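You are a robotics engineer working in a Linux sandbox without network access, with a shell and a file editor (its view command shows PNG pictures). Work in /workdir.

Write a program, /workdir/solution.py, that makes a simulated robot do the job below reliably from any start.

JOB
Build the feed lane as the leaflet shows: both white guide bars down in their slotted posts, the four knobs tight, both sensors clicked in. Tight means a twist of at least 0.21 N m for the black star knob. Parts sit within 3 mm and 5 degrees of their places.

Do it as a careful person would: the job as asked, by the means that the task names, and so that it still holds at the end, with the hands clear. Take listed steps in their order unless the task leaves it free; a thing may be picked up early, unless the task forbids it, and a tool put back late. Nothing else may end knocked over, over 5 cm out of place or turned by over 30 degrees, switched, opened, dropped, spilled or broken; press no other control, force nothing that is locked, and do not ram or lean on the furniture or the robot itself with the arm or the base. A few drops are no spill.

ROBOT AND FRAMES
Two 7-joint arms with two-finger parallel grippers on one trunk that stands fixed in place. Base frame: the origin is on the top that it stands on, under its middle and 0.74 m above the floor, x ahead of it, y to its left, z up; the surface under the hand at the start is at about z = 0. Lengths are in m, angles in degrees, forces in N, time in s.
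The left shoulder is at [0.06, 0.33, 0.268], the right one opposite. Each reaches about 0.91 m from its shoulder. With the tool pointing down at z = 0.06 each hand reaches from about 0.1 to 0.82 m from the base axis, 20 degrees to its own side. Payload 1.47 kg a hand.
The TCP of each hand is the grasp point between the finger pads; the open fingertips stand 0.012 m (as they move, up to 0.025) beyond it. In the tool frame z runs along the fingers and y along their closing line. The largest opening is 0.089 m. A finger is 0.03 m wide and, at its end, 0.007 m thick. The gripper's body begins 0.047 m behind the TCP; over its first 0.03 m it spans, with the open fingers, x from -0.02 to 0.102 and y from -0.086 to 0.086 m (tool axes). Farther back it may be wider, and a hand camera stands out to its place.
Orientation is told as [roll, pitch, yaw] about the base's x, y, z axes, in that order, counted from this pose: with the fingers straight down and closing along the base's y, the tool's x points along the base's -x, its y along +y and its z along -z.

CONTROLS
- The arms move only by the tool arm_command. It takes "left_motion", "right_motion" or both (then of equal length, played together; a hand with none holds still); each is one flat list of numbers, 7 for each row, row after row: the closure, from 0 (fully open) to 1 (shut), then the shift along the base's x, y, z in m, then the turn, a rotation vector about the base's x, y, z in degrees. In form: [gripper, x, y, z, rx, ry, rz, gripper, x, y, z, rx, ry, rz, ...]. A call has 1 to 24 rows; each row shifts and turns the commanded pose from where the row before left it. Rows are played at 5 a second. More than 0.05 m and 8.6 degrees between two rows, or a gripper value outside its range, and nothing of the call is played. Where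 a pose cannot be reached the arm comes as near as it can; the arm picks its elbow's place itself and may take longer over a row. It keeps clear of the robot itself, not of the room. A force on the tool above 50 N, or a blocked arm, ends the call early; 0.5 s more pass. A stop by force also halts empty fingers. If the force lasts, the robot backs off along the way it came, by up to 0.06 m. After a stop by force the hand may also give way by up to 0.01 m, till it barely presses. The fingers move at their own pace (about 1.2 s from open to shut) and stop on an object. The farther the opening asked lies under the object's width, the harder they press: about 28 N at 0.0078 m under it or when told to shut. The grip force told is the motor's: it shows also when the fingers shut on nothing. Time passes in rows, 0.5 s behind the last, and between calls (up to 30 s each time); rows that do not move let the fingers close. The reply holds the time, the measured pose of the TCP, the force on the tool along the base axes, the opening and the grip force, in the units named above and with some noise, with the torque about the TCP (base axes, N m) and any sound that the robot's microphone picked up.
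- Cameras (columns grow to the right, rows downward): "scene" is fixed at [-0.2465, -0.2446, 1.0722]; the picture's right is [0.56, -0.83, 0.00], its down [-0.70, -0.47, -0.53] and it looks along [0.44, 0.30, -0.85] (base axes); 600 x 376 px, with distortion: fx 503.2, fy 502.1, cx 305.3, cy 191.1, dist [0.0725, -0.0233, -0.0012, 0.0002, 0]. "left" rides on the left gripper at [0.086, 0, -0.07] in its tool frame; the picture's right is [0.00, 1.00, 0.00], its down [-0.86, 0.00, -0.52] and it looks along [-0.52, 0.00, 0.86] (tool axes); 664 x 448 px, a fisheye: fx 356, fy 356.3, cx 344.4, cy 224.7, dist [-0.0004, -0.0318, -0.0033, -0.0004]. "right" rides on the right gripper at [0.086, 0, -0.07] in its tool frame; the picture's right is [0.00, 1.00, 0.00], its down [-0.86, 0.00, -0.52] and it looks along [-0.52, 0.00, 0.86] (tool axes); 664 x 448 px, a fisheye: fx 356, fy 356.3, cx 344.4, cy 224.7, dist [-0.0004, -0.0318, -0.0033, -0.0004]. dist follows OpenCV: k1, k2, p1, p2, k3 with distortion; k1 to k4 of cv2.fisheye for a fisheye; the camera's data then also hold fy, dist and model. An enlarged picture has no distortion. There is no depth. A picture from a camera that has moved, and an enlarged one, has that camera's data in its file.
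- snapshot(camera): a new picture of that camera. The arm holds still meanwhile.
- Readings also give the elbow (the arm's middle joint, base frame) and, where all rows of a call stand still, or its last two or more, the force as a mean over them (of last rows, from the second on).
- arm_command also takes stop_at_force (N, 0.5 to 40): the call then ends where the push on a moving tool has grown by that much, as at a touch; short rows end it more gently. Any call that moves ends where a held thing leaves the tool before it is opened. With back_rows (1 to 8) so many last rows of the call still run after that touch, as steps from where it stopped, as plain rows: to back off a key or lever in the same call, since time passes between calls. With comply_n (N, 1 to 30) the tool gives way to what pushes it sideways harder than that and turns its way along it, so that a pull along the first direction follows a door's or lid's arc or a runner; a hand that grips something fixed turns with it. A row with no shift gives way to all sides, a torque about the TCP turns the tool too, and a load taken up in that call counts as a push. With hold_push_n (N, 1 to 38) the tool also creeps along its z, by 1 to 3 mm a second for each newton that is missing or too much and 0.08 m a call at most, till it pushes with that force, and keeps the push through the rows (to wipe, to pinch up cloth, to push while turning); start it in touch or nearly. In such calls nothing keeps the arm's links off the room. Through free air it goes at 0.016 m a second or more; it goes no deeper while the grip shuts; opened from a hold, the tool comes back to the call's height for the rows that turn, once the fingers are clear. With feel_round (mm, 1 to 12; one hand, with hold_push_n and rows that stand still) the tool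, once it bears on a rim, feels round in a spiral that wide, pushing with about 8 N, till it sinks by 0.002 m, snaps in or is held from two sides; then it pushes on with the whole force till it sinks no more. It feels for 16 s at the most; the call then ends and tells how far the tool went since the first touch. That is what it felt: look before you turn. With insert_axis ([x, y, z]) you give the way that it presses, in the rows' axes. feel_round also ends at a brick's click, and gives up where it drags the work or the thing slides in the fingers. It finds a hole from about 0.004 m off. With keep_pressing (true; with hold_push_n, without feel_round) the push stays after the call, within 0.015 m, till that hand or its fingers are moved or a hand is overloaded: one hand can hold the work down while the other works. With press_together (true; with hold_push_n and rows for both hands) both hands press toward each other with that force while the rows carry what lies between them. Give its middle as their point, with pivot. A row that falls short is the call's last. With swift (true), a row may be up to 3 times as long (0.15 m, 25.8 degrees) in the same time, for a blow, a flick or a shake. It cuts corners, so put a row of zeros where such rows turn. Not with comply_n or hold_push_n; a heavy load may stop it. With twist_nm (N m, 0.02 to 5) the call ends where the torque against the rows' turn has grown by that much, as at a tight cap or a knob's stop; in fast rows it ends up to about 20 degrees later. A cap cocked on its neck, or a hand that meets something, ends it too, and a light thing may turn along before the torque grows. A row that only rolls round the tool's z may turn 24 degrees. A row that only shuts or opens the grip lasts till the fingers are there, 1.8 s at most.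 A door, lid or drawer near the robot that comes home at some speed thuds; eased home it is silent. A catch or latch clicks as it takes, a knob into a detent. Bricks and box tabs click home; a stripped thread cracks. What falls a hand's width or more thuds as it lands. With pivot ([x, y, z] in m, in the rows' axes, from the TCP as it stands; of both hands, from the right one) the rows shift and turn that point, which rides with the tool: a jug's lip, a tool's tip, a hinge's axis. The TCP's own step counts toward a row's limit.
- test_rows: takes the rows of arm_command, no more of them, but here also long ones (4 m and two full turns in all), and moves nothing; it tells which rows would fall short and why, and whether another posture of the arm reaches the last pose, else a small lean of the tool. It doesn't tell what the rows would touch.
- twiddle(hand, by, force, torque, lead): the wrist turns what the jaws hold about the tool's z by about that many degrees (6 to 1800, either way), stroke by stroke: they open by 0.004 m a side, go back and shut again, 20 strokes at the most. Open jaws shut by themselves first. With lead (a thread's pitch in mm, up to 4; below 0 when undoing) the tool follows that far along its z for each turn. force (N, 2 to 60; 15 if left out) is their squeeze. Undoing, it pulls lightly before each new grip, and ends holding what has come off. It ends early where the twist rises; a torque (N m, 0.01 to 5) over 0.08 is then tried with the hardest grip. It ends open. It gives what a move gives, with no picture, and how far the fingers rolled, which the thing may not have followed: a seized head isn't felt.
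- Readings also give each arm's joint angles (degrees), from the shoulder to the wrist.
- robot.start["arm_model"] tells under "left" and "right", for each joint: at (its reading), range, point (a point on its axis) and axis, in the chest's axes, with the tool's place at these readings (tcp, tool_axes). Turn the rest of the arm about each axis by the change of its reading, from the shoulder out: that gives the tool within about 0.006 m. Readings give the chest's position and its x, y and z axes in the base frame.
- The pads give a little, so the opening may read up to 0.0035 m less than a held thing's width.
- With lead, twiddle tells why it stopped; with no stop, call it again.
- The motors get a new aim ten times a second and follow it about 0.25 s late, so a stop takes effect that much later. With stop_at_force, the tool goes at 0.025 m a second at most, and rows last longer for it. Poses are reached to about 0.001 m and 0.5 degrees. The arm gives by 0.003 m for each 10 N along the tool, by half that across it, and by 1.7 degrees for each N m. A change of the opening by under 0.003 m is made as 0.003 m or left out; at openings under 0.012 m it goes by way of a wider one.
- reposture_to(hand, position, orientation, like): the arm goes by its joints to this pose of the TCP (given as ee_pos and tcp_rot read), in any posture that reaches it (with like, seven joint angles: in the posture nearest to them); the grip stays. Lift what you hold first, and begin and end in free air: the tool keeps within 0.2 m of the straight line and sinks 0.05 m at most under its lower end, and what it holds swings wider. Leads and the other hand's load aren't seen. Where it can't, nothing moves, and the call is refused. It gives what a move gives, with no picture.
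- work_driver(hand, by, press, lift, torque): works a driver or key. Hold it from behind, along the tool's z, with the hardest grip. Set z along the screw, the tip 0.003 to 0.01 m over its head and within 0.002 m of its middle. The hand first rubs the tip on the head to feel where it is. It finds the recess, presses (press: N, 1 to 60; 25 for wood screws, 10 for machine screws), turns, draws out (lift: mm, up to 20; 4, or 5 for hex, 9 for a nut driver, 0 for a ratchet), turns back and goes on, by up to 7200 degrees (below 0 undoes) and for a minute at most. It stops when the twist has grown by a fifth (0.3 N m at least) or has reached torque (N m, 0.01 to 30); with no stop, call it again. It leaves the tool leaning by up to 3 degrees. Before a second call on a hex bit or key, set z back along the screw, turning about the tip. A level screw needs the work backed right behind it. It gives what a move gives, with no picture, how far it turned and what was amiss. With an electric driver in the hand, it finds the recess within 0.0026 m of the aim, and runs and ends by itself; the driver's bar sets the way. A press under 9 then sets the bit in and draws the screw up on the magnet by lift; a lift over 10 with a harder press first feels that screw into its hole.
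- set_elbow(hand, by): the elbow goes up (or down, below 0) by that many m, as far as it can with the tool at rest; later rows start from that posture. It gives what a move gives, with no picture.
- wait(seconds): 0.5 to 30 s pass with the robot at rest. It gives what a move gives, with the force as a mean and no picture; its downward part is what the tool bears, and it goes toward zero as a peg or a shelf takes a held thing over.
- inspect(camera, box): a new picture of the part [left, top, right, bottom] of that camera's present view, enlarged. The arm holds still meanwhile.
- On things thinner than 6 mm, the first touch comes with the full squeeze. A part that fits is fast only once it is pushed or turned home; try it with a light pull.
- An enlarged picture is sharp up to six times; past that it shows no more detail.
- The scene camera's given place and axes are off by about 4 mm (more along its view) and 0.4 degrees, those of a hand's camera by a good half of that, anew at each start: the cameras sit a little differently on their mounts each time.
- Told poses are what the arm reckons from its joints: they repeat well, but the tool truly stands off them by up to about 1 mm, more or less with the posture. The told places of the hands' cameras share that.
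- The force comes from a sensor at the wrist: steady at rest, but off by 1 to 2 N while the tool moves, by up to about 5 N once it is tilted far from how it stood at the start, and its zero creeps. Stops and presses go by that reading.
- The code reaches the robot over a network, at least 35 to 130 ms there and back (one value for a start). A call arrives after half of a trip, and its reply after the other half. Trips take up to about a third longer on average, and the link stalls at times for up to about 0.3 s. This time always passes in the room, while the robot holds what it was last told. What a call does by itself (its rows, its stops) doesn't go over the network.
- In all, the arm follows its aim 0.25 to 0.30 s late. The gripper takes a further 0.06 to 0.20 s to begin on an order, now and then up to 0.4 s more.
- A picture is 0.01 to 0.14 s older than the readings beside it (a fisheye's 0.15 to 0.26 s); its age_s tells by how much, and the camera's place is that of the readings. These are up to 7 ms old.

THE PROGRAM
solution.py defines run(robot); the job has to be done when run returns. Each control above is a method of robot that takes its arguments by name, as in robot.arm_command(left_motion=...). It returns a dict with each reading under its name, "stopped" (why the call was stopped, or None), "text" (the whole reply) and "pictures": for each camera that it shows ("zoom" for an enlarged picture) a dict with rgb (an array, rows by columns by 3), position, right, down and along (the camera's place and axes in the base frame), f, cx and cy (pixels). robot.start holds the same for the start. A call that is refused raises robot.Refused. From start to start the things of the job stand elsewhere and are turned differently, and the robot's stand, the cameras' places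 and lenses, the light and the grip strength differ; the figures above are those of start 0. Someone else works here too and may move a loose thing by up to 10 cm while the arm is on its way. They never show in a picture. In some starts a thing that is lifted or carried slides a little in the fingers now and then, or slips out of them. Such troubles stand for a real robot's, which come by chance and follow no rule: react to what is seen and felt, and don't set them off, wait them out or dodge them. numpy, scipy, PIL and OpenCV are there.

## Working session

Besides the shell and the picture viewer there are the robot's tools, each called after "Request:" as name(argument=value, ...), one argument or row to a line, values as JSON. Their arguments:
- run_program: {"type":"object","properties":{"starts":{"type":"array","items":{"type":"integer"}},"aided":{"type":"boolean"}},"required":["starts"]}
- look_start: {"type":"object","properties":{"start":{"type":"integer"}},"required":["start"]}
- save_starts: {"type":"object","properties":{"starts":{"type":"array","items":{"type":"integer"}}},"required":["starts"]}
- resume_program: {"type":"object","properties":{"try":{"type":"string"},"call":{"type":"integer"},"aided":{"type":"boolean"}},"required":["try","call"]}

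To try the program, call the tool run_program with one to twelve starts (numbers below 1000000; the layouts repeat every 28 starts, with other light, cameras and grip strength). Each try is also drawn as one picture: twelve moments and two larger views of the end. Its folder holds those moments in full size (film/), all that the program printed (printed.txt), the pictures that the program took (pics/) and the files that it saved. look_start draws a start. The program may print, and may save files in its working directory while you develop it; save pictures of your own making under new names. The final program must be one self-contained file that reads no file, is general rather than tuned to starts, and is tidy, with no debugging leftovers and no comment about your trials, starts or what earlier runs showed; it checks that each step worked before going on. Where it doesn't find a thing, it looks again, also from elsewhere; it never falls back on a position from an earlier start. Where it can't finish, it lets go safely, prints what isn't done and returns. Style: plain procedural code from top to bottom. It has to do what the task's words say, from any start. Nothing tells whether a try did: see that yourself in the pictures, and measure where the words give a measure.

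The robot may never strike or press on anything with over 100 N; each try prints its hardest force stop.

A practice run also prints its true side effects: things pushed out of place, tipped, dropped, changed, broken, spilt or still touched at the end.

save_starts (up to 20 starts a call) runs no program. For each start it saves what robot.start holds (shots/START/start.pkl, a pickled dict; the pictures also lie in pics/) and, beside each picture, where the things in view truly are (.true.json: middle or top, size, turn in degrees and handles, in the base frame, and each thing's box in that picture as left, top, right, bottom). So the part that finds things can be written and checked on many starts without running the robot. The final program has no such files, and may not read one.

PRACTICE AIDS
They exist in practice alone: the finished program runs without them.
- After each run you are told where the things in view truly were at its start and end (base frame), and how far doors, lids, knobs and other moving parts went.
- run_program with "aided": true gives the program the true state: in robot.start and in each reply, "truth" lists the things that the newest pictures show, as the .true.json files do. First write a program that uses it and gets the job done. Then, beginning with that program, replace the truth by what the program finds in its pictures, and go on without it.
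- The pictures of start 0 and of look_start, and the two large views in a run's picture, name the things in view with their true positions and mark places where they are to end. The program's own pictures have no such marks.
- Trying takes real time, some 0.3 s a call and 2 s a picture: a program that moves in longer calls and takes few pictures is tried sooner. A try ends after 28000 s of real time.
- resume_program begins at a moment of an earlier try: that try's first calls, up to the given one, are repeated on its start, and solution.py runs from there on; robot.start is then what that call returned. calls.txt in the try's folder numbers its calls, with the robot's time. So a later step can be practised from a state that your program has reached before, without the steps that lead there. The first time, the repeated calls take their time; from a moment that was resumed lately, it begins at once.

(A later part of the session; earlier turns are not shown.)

```bash
cd /workdir; ls; wc -l src/*; cat build.sh; cat src/a_geom.py src/b_arm.py src/c_move.py
```

```text
__pycache__
armfit.py
bak
build.sh
dbg.py
dev.py
devp.py
e1.py
e10.py
e11.py
e12.py
e13.py
e14.py
e15.py
e16.py
e17.py
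e2.py
e3.py
e4.py
e5.py
e6.py
e7.py
e8.py
e9.py
ed.py
explib.py
guardB.pkl
iktest.py
kin0.py
kv.py
layouts
lib.py
lib_old.py
mastm.py
mklay.py
mont.py
mounts.pkl
o1.txt
o2.txt
offl.py
p1.py
p2.py
p3.py
p4.py
p5.py
p6.py
p7.py
p8.py
p9.py
pics
pl.sh
plate_fit.pkl
pv.py
ra.pkl
rb.pkl
rc.pkl
rd.pkl
rs.py
runs
self16.pkl
shots
solution.py
src
start0
t1.py
t10.py
t11.py
t12.py
t13.py
t14.py
t15.py
t16.py
t17.py
t18.py
t19.py
t2.py
t20.py
t21.py
t22.py
t23.py
t24.py
t25.py
t26.py
t27.py
t28.py
t29.py
t3.py
t30.py
t31.py
t32.py
t33.py
t34.py
t35.py
t36.py
t37.py
t38.py
t39.py
t4.py
t40.py
t41.py
t42.py
t43.py
t44.py
t45.py
t46.py
t47.py
t48.py
t49.py
t5.py
t50.py
t51.py
t52.py
t53.py
t54.py
t55.py
t56.py
t57.py
t58.py
t59.py
t6.py
t60.py
t61.py
t62.py
t63.py
t64.py
t65.py
t66.py
t67.py
t7.py
t70.py
t71.py
t72.py
t73.py
t74.py
t8.py
t9.py
t_col.py
t_self.py
tri.py
truths.py
    70 src/a_geom.py
   197 src/b_arm.py
   288 src/c_move.py
   120 src/d_models.py
   165 src/e_see.py
   243 src/f_find.py
   184 src/g_parts.py
   416 src/h_plan.py
   550 src/i_work.py
  2233 total
#!/bin/bash
# build.sh            dev build        build.sh RUN CALL [extra.py]   resume build       build.sh final
cd /workdir
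cat src/[a-z]_*.py dbg.py > lib.py
if [ "$1" == final ]; then cat src/[a-z]_*.py | grep -v '  # dbg$' > solution.py
elif [ -n "$2" ]; then (cat lib.py; echo "CALL = $2"; echo "STATE = '$(cat runs/$1/state_$2.b64)'"; [ -n "$3" ] && cat $3) > solution.py
else (cat lib.py; [ -n "$1" ] && cat $1) > solution.py; fi
python3 -m py_compile solution.py
"""Builds the feed lane: finds the plate and the parts with the hand cameras, then fits
strips, stop block, posts, guide bars, bridges, knobs and sensors in the leaflet's order."""
from contextlib import suppress
from itertools import islice, product
from types import SimpleNamespace

import cv2
import numpy as np
from scipy.optimize import least_squares
from scipy.spatial.transform import Rotation

HANDS = ("left", "right")
cell = SimpleNamespace()        # the robot, its last reply and all that is known about the bench
inv, norm = np.linalg.inv, np.linalg.norm


# ------------------------------------------------------------------ poses (4 x 4 matrices)

def pose(shift=(0, 0, 0), turn=(0, 0, 0)):
    """A pose from a shift (m) and a rotation vector (degrees)."""
    T = np.eye(4)
    T[:3, :3] = Rotation.from_rotvec(turn, degrees=True).as_matrix()
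    T[:3, 3] = shift
    return T


def flat(x=0.0, y=0.0, z=0.0, yaw=0.0):
    return pose((x, y, z), (0, 0, yaw))


def yaw_of(T):
    return np.degrees(np.arctan2(T[1, 0], T[0, 0]))


def carry(T, points):
    return np.asarray(points) @ T[:3, :3].T + T[:3, 3]


def turn_between(A, B):
    """The rotation vector (base axes, degrees) that turns A into B."""
    return Rotation.from_matrix(B[:3, :3] @ A[:3, :3].T).as_rotvec(degrees=True)


def apart(A, B):
    return norm(B[:3, 3] - A[:3, 3]), norm(turn_between(A, B))


def nudged(T, shift=(0, 0, 0), turn=(0, 0, 0)):
    """T shifted along, and turned on the spot about, the base axes."""
    N = pose(turn=turn) @ T
    N[:3, 3] = T[:3, 3] + shift
    return N


def raised(T, height):
    return nudged(T, (0, 0, height))


def between(A, B, step, angle):
    """Poses on the straight way from A (left out) to B."""
    shift, turn = B[:3, 3] - A[:3, 3], turn_between(A, B)
    n = int(max(1, np.ceil(norm(shift) / step), np.ceil(norm(turn) / angle)))
    return [nudged(A, shift * k / n, turn * k / n) for k in range(1, n + 1)]


def unit(v):
    return v / np.maximum(norm(v, axis=-1, keepdims=True), 1e-12)


DOWN = pose(turn=(0, 180, 0))   # the tool at orientation [0, 0, 0]


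# ------------------------------------------------------------------ the robot's shape

# Capsules (link, end, end, radius) with all joints at zero; x, inward, z from the shoulder.
ARM_CAPSULES = [
    (0, (0.019, 0, -0.215), (0.017, 0, -0.188), 0.0553),
    (0, (0, 0, -0.265), (0, 0, -0.11), 0.0584),
    (0, (0, 0, -0.11), (0, 0, 0), 0.05),
    (2, (0, 0.03, 0), (0, 0.076, 0), 0.048),
    (2, (0, 0.076, 0), (0, 0.076, 0.105), 0.048),
    (2, (0, 0.076, 0.105), (0, 0, 0.11), 0.047),
    (2, (0, 0, 0.11), (0, 0, 0.19), 0.046),
    (3, (0, 0, 0.19), (0.025, 0.028, 0.27), 0.045),
    (3, (0.0525, 0.028, 0.293), (0.0525, -0.03, 0.293), 0.044),
    (4, (0.0525, -0.075, 0.293), (-0.025, -0.072, 0.375), 0.042),
    (4, (-0.025, -0.072, 0.375), (-0.025, 0, 0.38), 0.042),
    (4, (-0.025, 0, 0.38), (-0.025, 0, 0.48), 0.041),
    (5, (-0.025, 0, 0.48), (-0.025, -0.06, 0.56), 0.034),
    (5, (-0.025, -0.06, 0.59), (-0.025, -0.055, 0.6355), 0.036),
    (6, (-0.025, 0, 0.6355), (-0.101, 0, 0.66), 0.041),
    (6, (-0.101, 0, 0.645), (-0.101, 0, 0.725), 0.040)]
# The camera mast between the arms, in the base frame.
MAST_CAPSULES = [((0, 0, 0), (0, 0, 0.02), 0.054), ((0, 0, 0.05), (0, 0, 0.08), 0.036),
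                 *(((0.02, y, 0.102), (0.064, y, 0.102), 0.012) for y in (-0.017, 0, 0.017)),
                 ((-0.085, 0, 0.105), (0, 0, 0.102), 0.033), ((0, 0, 0.12), (-0.16, 0, 0.73), 0.022),
                 ((-0.16, 0, 0.73), (-0.16, 0, 0.85), 0.022), ((-0.13, -0.04, 0.84), (-0.13, 0.04, 0.84), 0.055)]
# The gripper's housing and camera as spheres (x, y, z, radius) in the tool frame.
HOUSING = np.array([(0, 0, -0.128, 0.041), (0, 0.016, -0.097, 0.035), (0, -0.016, -0.097, 0.035),
                    *((x, y, -0.063, 0.016) for x in (-0.005, 0.013) for y in (-0.035, -0.012, 0.012, 0.035)),
                    (-0.038, 0, -0.105, 0.025), (0.06, 0, -0.105, 0.013), (0.089, 0, -0.077, 0.021)])
FULL_GAP = 0.0888
PAIRS_APART = {0: 4, 2: 5, 3: 6, 4: 7}      # link: the first later link that can meet it


def beads(a, b, radius):
    points = np.linspace(a, b, int(np.ceil(norm(np.subtract(a, b)) / (0.8 * radius))) + 1)
    return np.c_[points, np.full(len(points), radius)]


def tip_reach(gap):
    """How far the fingertips stand beyond the TCP; the fingers swing on 55 mm links."""
    return np.sqrt(0.055 ** 2 - (gap / 2 - 0.009) ** 2) - 0.0302


def finger_spheres(gap):
    tip = tip_reach(gap)
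    rows = [(x, r, back, r) for back, r, xs in ((0.0035, 0.0035, (-0.012, -0.004, 0.004, 0.012)),
                                                (0.011, 0.0066, (-0.009, 0, 0.009)),
                                                (0.019, 0.007, (-0.009, 0, 0.009)),
                                                (0.031, 0.0095, (-0.007, 0.007)),
                                                (0.045, 0.013, (-0.004, 0.004))) for x in xs]
    rows = [(x, gap / 2 + out, tip - back, r) for x, out, back, r in rows + [(0, 0.025, 0.0615, 0.01)]]
    swing = np.arcsin((gap / 2 - 0.009) / 0.055) + 0.35         # of the outer link, whose elbow stands out
    rows += [(0, 0.037 + length * np.sin(swing), length * np.cos(swing) - 0.091, 0.01) for length in (0.03, 0.0465)]
    return np.array([(x, side * y, z, r) for x, y, z, r in rows for side in (-1, 1)])


def build_arm(hand):
    """Joint axes, tool and body spheres of one arm, with all joints turned back to zero."""
    told = cell.robot.start["arm_model"][hand]
    chest = np.array(cell.robot.start["chest position"])
    T, points, axes = np.eye(4), [], []
    for point, axis, angle in zip(told["point"] + chest, unit(np.array(told["axis"])), told["at"]):
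        points.append(carry(T, point))
        axes.append(T[:3, :3] @ axis)
        T = T @ pose(point, -angle * axis) @ pose(-point)
    tool = pose(told["tcp"] + chest)
    tool[:3, :3] = Rotation.from_matrix(np.array(told["tool_axes"]).T).as_matrix()
    mirror = np.array([1, -np.sign(points[0][1]), 1])
    groups = [(link, beads(points[0] + mirror * a, points[0] + mirror * b, r)) for link, a, b, r in ARM_CAPSULES]
    return SimpleNamespace(points=np.array(points), axes=np.array(axes), tool=T @ tool,
                           limits=np.array(told["range"], float), spheres=np.vstack([s for _, s in groups]),
                           links=np.concatenate([[link] * len(s) for link, s in groups]))


def link_poses(hand, Q):
    """How each link has moved from its zero place, for postures Q (n x 7, degrees)."""
    arm, a = cell.arms[hand], np.radians(Q)[..., None, None]
    K = np.cross(np.eye(3), arm.axes[:, None])
    steps = np.tile(np.eye(4), (len(Q), 8, 1, 1))
    R = np.eye(3) + np.sin(a) * K + (1 - np.cos(a)) * (K @ K)
    steps[:, 1:, :3, :3] = R
    steps[:, 1:, :3, 3] = arm.points - (R @ arm.points[..., None])[..., 0]
    for k in range(2, 8):
        steps[:, k] = steps[:, k - 1] @ steps[:, k]
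    return steps


def tool_poses(hand, Q):
    return link_poses(hand, np.atleast_2d(Q))[:, 7] @ cell.arms[hand].tool


def step_toward(hand, Q, T, damping):
    """One least-norm step of postures Q toward tool pose T, and the error before it."""
    arm, links = cell.arms[hand], link_poses(hand, Q)
    tool = links[:, 7] @ arm.tool
    axes = (links[:, :7, :3, :3] @ arm.axes[..., None])[..., 0]
    points = (links[:, :7, :3, :3] @ arm.points[..., None])[..., 0] + links[:, :7, :3, 3]
    J = np.concatenate([np.cross(axes, tool[:, None, :3, 3] - points), 0.3 * axes], axis=2)
    error = np.c_[T[:3, 3] - tool[:, :3, 3],
                  0.3 * Rotation.from_matrix(T[:3, :3] @ tool[:, :3, :3].transpose(0, 2, 1)).as_rotvec()]
    pull = np.linalg.solve(J.transpose(0, 2, 1) @ J + damping ** 2 * np.eye(6), error[..., None])
    step = np.degrees((J @ pull)[..., 0])
    return step / np.maximum(1, np.abs(step).max(axis=1, keepdims=True) / 25), norm(error, axis=1)


def postures_for(hand, T, count):
    """Postures that reach tool pose T: from the present one and from scattered ones."""
    arm = cell.arms[hand]
    low, high = arm.limits[:, 0] + 5, arm.limits[:, 1] - 5
    reach = T[:3, 3] - arm.points[0]
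    facing = np.degrees(np.arctan2(reach[1], reach[0])) * arm.axes[0, 2]
    Q = np.array([facing, -10, 0, 115, 0, 70, 0]) + cell.rng.normal(size=(count, 7)) * (35, 30, 35, 25, 25, 25, 90)
    Q[count // 2:] = cell.rng.uniform((-175, -100, -175, 60, -175, -60, -175), (175, 60, 175, 175, 175, 120, 175),
                                      (count - count // 2, 7))
    Q[0] = joints(hand)
    for damping in [0.05] * 16 + [0.01] * 14:
        step, error = step_toward(hand, Q, T, damping)
        Q += step
        Q[:, ::2] = (Q[:, ::2] + 180) % 360 - 180
        Q[:, 1::2] = np.clip(Q[:, 1::2], low[1::2], high[1::2])
    return Q[(error < 5e-4) & (Q >= low).all(axis=1) & (Q <= high).all(axis=1) & (Q[:, 3] > 30)]


def follow(hand, Q, poses):
    """The postures that the arm takes along straight moves through the poses (steps x n x 7),
    and for which of the starting postures Q that goes smoothly."""
    limits = cell.arms[hand].limits
    way, smooth = [Q], np.ones(len(Q), bool)
    for A, B in zip(poses, poses[1:]):
        for T in between(A, B, 0.012, 6):
            before = Q
            for _ in range(2):
                step, error = step_toward(hand, Q, T, 0.004)
                Q = Q + step
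            smooth &= (error < 0.002) & (np.abs(Q - before).max(axis=1) < 14) & (Q[:, 3] > 29)
            smooth &= ((Q > limits[:, 0] + 3) & (Q < limits[:, 1] - 3)).all(axis=1)
            way.append(Q)
    return np.array(way), smooth


def hand_spheres(gap, load=None):
    """The gripper, and what it holds, as spheres in the tool frame."""
    return np.vstack([HOUSING, finger_spheres(gap)] + ([] if load is None else [load]))


def body_spheres(hand, Q, gripper):
    """Middles (n x spheres x 3), radii and link numbers of the whole arm in postures Q."""
    arm, links = cell.arms[hand], link_poses(hand, Q)
    local = np.vstack([arm.spheres[:, :3], carry(arm.tool, gripper[:, :3])])
    owner = np.r_[arm.links, np.full(len(gripper), 7)]
    middles = np.empty((len(Q), len(local), 3))
    for k in np.unique(owner):
        middles[:, owner == k] = local[owner == k] @ links[:, k, :3, :3].transpose(0, 2, 1) + links[:, k, None, :3, 3]
    return middles, np.r_[arm.spheres[:, 3], gripper[:, 3]], owner


def present_spheres(hand, loaded=True):
    gripper = present_gripper(hand) if loaded else hand_spheres(finger_gap(hand))
    middles, radii, owner = body_spheres(hand, joints(hand)[None], gripper)
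    return np.c_[middles[0], radii], owner


def sphere_gap(A, ra, B, rb):
    squared = (A ** 2).sum(-1)[..., :, None] + (B ** 2).sum(-1)[..., None, :] - 2 * A @ np.swapaxes(B, -1, -2)
    return (np.sqrt(np.maximum(squared, 0)) - ra[:, None] - rb).min(axis=(-1, -2))


def box_gaps(points, boxes):
    """Signed distance from each point to the nearest of the boxes, each a (pose, half sizes)."""
    gaps = np.full(points.shape[:-1], 1.0)
    for T, half in boxes:
        near = np.abs(points[..., 2] - T[2, 3]) < np.abs(T[2, :3]) @ half + 0.12
        if near.any():
            d = np.abs((points[near] - T[:3, 3]) @ T[:3, :3]) - half
            gaps[near] = np.minimum(gaps[near], norm(np.maximum(d, 0), axis=-1) + np.minimum(d.max(axis=-1), 0))
    return gaps


def room_gaps(points, boxes):
    """Distance to the walls, the bench top and the boxes."""
    return np.minimum.reduce([cell.wall_x - points[..., 0], points[..., 1] - cell.wall_y, points[..., 2],
                              box_gaps(points, boxes)])


def clearances(hand, Q, gripper, boxes, others):
    """Room to spare in postures Q: of the links and of the hand to the surroundings, and of both
    to the robot itself. `others` are the spheres of the mast and the other arm."""
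    middles, radii, owner = body_spheres(hand, Q, gripper)
    free = room_gaps(middles, boxes) - radii
    moving = owner > 0
    own = [sphere_gap(middles[:, moving], radii[moving], others[:, :3], others[:, 3])]
    for link, later in PAIRS_APART.items():
        own.append(sphere_gap(middles[:, owner == link], radii[owner == link],
                              middles[:, owner >= later], radii[owner >= later]))
    return free[:, moving & (owner < 7)].min(axis=1), free[:, owner == 7].min(axis=1), np.min(own, axis=0)


# ------------------------------------------------------------------ moving

LINK_ROOM, SELF_ROOM, TRAVEL_ROOM = 0.018, 0.012, 0.02
# For each joint: the range in which the arm works easily, and how many degrees outside it count as one unit of cost.
EASY = np.array([(-130, 130, 15), (-55, 55, 12), (-90, 90, 60), (35, 162, 6), (-80, 80, 30), (20, 120, 12), (-160, 160, 10)])
PARKINGS = np.array([(0, -20, 0, 105, 0, 95, 0), (-45, -20, 0, 105, 0, 95, 0), (-85, -20, 0, 105, 0, 95, 0),
                     (0, -25, 0, 60, 0, 100, 0), (20, -20, -20, 40, 0, 60, 0), (60, -18, -60, 35, 0, 30, 0),
                     (90, -40, 0, 45, 0, 45, 0), (100, 15, 70, 40, 0, 45, 0), (160, 25, 0, 50, 0, 60, 0)], float)


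class Trouble(Exception):
    """A step did not go as planned."""


class Refusal(Trouble):
    """A move could not be made, but nothing was touched."""


class Impasse(Exception):
    """The job cannot go on."""


def other(hand):
    return HANDS[hand == "left"]


def joints(hand):
    return np.array(cell.reply[hand + "_joint angles"], float)


def tcp(hand):
    T = pose(cell.reply[hand + "_ee_pos"])
    T[:3, :3] = Rotation.from_euler("xyz", cell.reply[hand + "_tcp_rot"], degrees=True).as_matrix() @ DOWN[:3, :3]
    return T


def finger_gap(hand):
    return cell.reply[hand + "_finger_gap"]


def force(hand):
    return np.array(cell.reply.get(hand + "_mean force", cell.reply[hand + "_wrist_force"]), float)


def torque(hand):
    return np.array(cell.reply[hand + "_torque"], float)


def call(control, **arguments):
    """Runs a control that gives readings, and tells why it was stopped, if it was."""
    try:
        cell.reply = getattr(cell.robot, control)(**arguments)
    except cell.robot.Refused as refusal:
        raise Refusal(f"{control} was refused: {refusal}") from None
    cell.heard += cell.reply.get("heard", "")
    return cell.reply["stopped"]


def rows_through(hand, poses, step, angle):
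    rows, A = [], cell.aim[hand]
    for B in poses:
        for T in between(A, B, step, angle):
            rows.append([cell.closure[hand], *(T[:3, 3] - A[:3, 3]), *turn_between(A, T)])
            A = T
    return rows


def play(hand, rows, **options):
    """Plays rows, keeps track of the commanded pose, and tells why they were stopped, if they were."""
    for first in range(0, len(rows), 24):
        batch, aim = np.array(rows[first:first + 24]), cell.aim[hand]
        stopped = call("arm_command", **{hand + "_motion": batch.ravel().tolist()}, **options)
        for row in batch:
            aim = nudged(aim, row[1:4], row[4:])
        now = tcp(hand)
        trust = 0.75 if not stopped and apart(aim, now)[0] < 0.0015 and "hold_push_n" not in options else 0
        cell.aim[hand] = nudged(now, trust * (aim[:3, 3] - now[:3, 3]), trust * turn_between(now, aim))
        if stopped:
            return stopped
    return None


def still(hand, count=1):
    return [[cell.closure[hand], 0, 0, 0, 0, 0, 0]] * count


def glide(hand, *poses, step=0.03, slack=0.006):
    """Straight moves through free air."""
    stopped = play(hand, rows_through(hand, poses, step, 8) + still(hand))
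    if stopped or apart(tcp(hand), poses[-1])[0] > slack:
        log("SHORT", joints(hand), (tcp(hand) - poses[-1])[:3, 3] * 1000, force(hand), extras())  # dbg
        raise Trouble(stopped or "the arm fell short of its aim")


def set_gap(hand, gap):
    cell.closure[hand] = float(np.clip(1 - gap / FULL_GAP, 0, 1))
    play(hand, still(hand))


def other_spheres(hand, movable=False):
    """The mast and the other arm; of an arm that may yet make way, only its column."""
    spheres, owner = present_spheres(other(hand))
    spheres[:, 3] += 0.005
    return np.vstack([cell.mast, spheres[owner == 0] if movable else spheres])


def awkwardness(Q):
    return (np.maximum(np.maximum(EASY[:, 0] - Q, Q - EASY[:, 1]), 0) / EASY[:, 2]).sum(axis=-1)


def ways_along(hand, Q, move, others, slack=0.0):
    """The clear ways (n x steps x 7) through a move's poses that begin at postures Q, and the cost of each."""
    gripper = hand_spheres(move.gap)
    ways, smooth = follow(hand, Q, move.poses)
    ways = ways[:, smooth].transpose(1, 0, 2)
    if not len(ways):
        return ways, np.zeros(0)
    links, _, own = (c.reshape(len(ways), -1).min(axis=1)
                     for c in clearances(hand, ways.reshape(-1, 7), gripper, move.boxes, others))
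    cost = awkwardness(ways).max(axis=1) + 40 * np.maximum(0.06 - links, 0) + 12 * np.maximum(1 - own / 0.045, 0) ** 2
    clear = (links > LINK_ROOM - slack) & (own > SELF_ROOM - slack / 2)
    return ways[clear], np.maximum(cost, 2 * cost - 5)[clear]


def plan_route(hand, move, near=None):
    """The best postures for a move: straight stretches through its poses with the fingers at its gap,
    clear of its boxes. None if there are none."""
    gripper, others = hand_spheres(move.gap), other_spheres(hand, movable=True)
    middles = np.array([carry(T, gripper[:, :3]) for T in move.poses])
    if (room_gaps(middles, move.boxes) - gripper[:, 3]).min() < 0.0005 or wrist_reach(hand, move).max() > 0.72:
        return None
    Q = postures_for(hand, move.poses[0], 48)
    if len(Q):
        links, _, own = clearances(hand, Q, gripper, move.boxes, others)
        Q = Q[(links > LINK_ROOM) & (own > SELF_ROOM)]
    ways, costs = ways_along(hand, Q, move, others) if len(Q) else ((), ())
    if not len(ways):
        return None
    effort = np.abs(ways[:, 0] - (joints(hand) if near is None else near)) @ (1, 1, 1, 1, 1.5, 1, 0.3) / 150
    best = np.argmin(costs + effort + np.abs(ways[:, 0, [2, 4]]).sum(axis=1) / 150)
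    return SimpleNamespace(hand=hand, move=move, way=ways[best], cost=costs[best])


def wrist_reach(hand, move):
    return norm([carry(T, (0, 0, -0.247)) - cell.arms[hand].points[0] for T in move.poses], axis=1)


def joint_line(a, b):
    return np.linspace(a, b, int(np.abs((b - a) * (1, 1, 1, 1, 0.7, 0.7, 0.5)).max() / 2.5) + 2)


def plan_travel(hand, goal, detour):
    """A clear way by the joints to posture `goal`: straight, else by two trees that grow together."""
    start, gripper, boxes, others = joints(hand), present_gripper(hand), travel_boxes(), other_spheres(hand)
    ends = np.array([start, goal])
    at_ends = np.array(clearances(hand, ends, gripper, boxes, others)) - 0.003
    wanted = np.array([[LINK_ROOM + 0.008], [TRAVEL_ROOM], [SELF_ROOM + 0.017]])
    if at_ends[2, 1] < 0:
        raise Refusal("the robot is in its own way")
    slant = np.degrees(np.arccos(np.clip(-tool_poses(hand, ends)[:, 2, 2], -1, 1))).max()
    most_slant = slant + 50 if cell.held[hand] else 181

    def clear(Q):
        from_ends = np.abs(Q[:, None] - ends).max(axis=2)
        needed = np.minimum(wanted, (at_ends[:, None] + 0.001 * from_ends).min(axis=2))
        upright = -tool_poses(hand, Q)[:, 2, 2] > np.cos(np.radians(min(most_slant, 180))) - 1e-6
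        return (np.array(clearances(hand, Q, gripper, boxes, others)) >= needed).all(axis=0) & upright

    def grow(tree, target):
        nearest = min(range(len(tree)), key=lambda k: norm((tree[k][0] - target)[:6]))
        line = joint_line(tree[nearest][0], target)
        good = int(np.cumprod(clear(line)).sum())
        if good == len(line) or good > 4:
            tree.append((line[-1] if good == len(line) else line[good - 3], nearest))
        return good == len(line)

    def branch(tree):
        k, way = len(tree) - 1, []
        while k is not None:
            way.append(tree[k][0])
            k = tree[k][1]
        return way

    trees, limits = ([(start, None)], [(goal, None)]), cell.arms[hand].limits - (-6, 6)
    limits[3, 0] = 32
    for _ in range(40 if detour else 1):
        corners = [np.clip((start + goal) / 2 + cell.rng.normal(size=7) * 25, *limits.T)] * detour + [goal]
        if all(clear(joint_line(a, b)).all() for a, b in zip([start] + corners, corners)):
            return corners
    for attempt in range(700):
        a, b = trees[attempt % 2], trees[1 - attempt % 2]
        sample = start + cell.rng.uniform() * (goal - start) + cell.rng.normal(size=7) * min(12 + attempt / 3, 70)
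        size = len(a)
        grow(a, np.clip(sample, *limits.T))
        if len(a) > size and grow(b, a[-1][0]):
            way = branch(trees[0])[::-1] + branch(trees[1])[1:]
            break
    else:
        raise Refusal("no clear way for the arm")
    for _ in range(2):
        points = np.vstack([way[0]] + [np.linspace(p, q, 5)[1:] for p, q in zip(way, way[1:])])
        k, way = 0, [points[0]]
        while k < len(points) - 1:
            k = next(j for j in range(len(points) - 1, k, -1)
                     if j == k + 1 or clear(joint_line(points[k], points[j])).all())
            way.append(points[k])
        way.reverse()
    return way[1:]


def reposture(hand, posture):
    T = tool_poses(hand, posture)[0]
    angles = Rotation.from_matrix(T[:3, :3] @ DOWN[:3, :3].T).as_euler("xyz", degrees=True)
    stopped = call("reposture_to", hand=hand, position=T[:3, 3].tolist(), orientation=angles.tolist(),
                   like=posture.tolist())
    cell.aim[hand] = tcp(hand) if stopped else T
    if stopped:
        raise Trouble(stopped)


def go_by_joints(hand, corners, stride):
    """Follows a planned way in short legs, for as long as the arm keeps to it."""
    for corner in corners:
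        start = joints(hand)
        legs = int(np.abs((corner - start) * (1, 1, 1, 1, 0.7, 0.7, 0.35)).max() / stride) + 1
        for posture in np.linspace(start, corner, legs + 1)[1:]:
            before = joints(hand)  # dbg
            try:
                reposture(hand, posture)
            except Refusal:
                log("REFUSED", hand, joints(hand), posture, joints(other(hand)))  # dbg
                return
            if posture_error(hand, posture) > 0.04:
                log("STRAYED", hand, before, posture, joints(hand), posture_error(hand, posture))  # dbg
                return


def travel(hand, goal, good_enough):
    """Takes the tool to where a posture has it, until the posture that the arm ends in is good enough.
    Where the robot does not follow the plan, it goes by other ways and in shorter legs."""
    for attempt in range(5):
        go_by_joints(hand, plan_travel(hand, goal, detour=attempt > 1), 25 if attempt else 50)
        distance, angle = apart(tcp(hand), tool_poses(hand, goal)[0])
        if distance < 0.005 and angle < 3 and good_enough():
            return
        log("again", hand, goal, joints(hand), distance, angle)  # dbg
    raise Refusal("the arm did not take the planned posture")


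def posture_error(hand, posture):
    """How far any part of the arm is from where that posture would have it."""
    middles = body_spheres(hand, np.array([joints(hand), posture]), HOUSING)[0]
    return norm(middles[0] - middles[1], axis=1).max()


def make_way(hand, way, sight):
    """Parks the other arm if it stands near the postures that this one is about to take, or in its sight."""
    idle, gripper = other(hand), present_gripper(hand)
    middles, radii, owner = body_spheres(hand, np.vstack([joint_line(joints(hand), way[0])[::3], way[::2]]), gripper)
    swept, radii = middles[:, owner > 0].reshape(-1, 3), np.tile(radii[owner > 0], len(middles))
    swept, radii = np.vstack([swept, sight[:, :3]]), np.r_[radii, sight[:, 3] - 0.04]
    Q = np.vstack([joints(idle), PARKINGS])
    Q[:, 6] = Q[0, 6]
    parked, sizes, owner = body_spheres(idle, Q, present_gripper(idle))
    room = np.array([sphere_gap(p[owner > 0], sizes[owner > 0], swept, radii) for p in parked])
    cost = np.abs(Q - Q[0]).sum(axis=1) / 200 - 100 * np.minimum(room, 0.06)
    spare = np.min(clearances(idle, Q[1:], present_gripper(idle), travel_boxes(), other_spheres(idle)), axis=0)
    for posture in [Q[k] for k in np.argsort(cost) if cost[k] < cost[0] and spare[k - 1] > 0.028][:3]:
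        with suppress(Refusal):
            travel(idle, posture, lambda: posture_error(idle, posture) < 0.08)
            return


def go_to(route, sight=np.zeros((0, 4))):
    """Brings the arm to the beginning of a route, in a posture from which it can follow it."""
    hand = route.hand
    cell.trying = hand, route.move.tool
    if not cell.held[hand] and finger_gap(hand) > route.move.gap + 0.003:
        set_gap(hand, route.move.gap)
    make_way(hand, route.way, sight)
    travel(hand, route.way[0], lambda: len(ways_along(hand, joints(hand)[None], route.move, other_spheres(hand), 0.006)[0]))
    rows = rows_through(hand, route.move.poses[1:], 0.12, 45)
    verdict = rows and cell.robot.test_rows(**{hand + "_motion": np.ravel(rows).tolist()})["text"]
    if verdict and "fall short" in verdict:
        log("TEST", joints(hand), route.move.tool[:3, 3], verdict)  # dbg
        raise Trouble("the arm cannot make the planned move")
```

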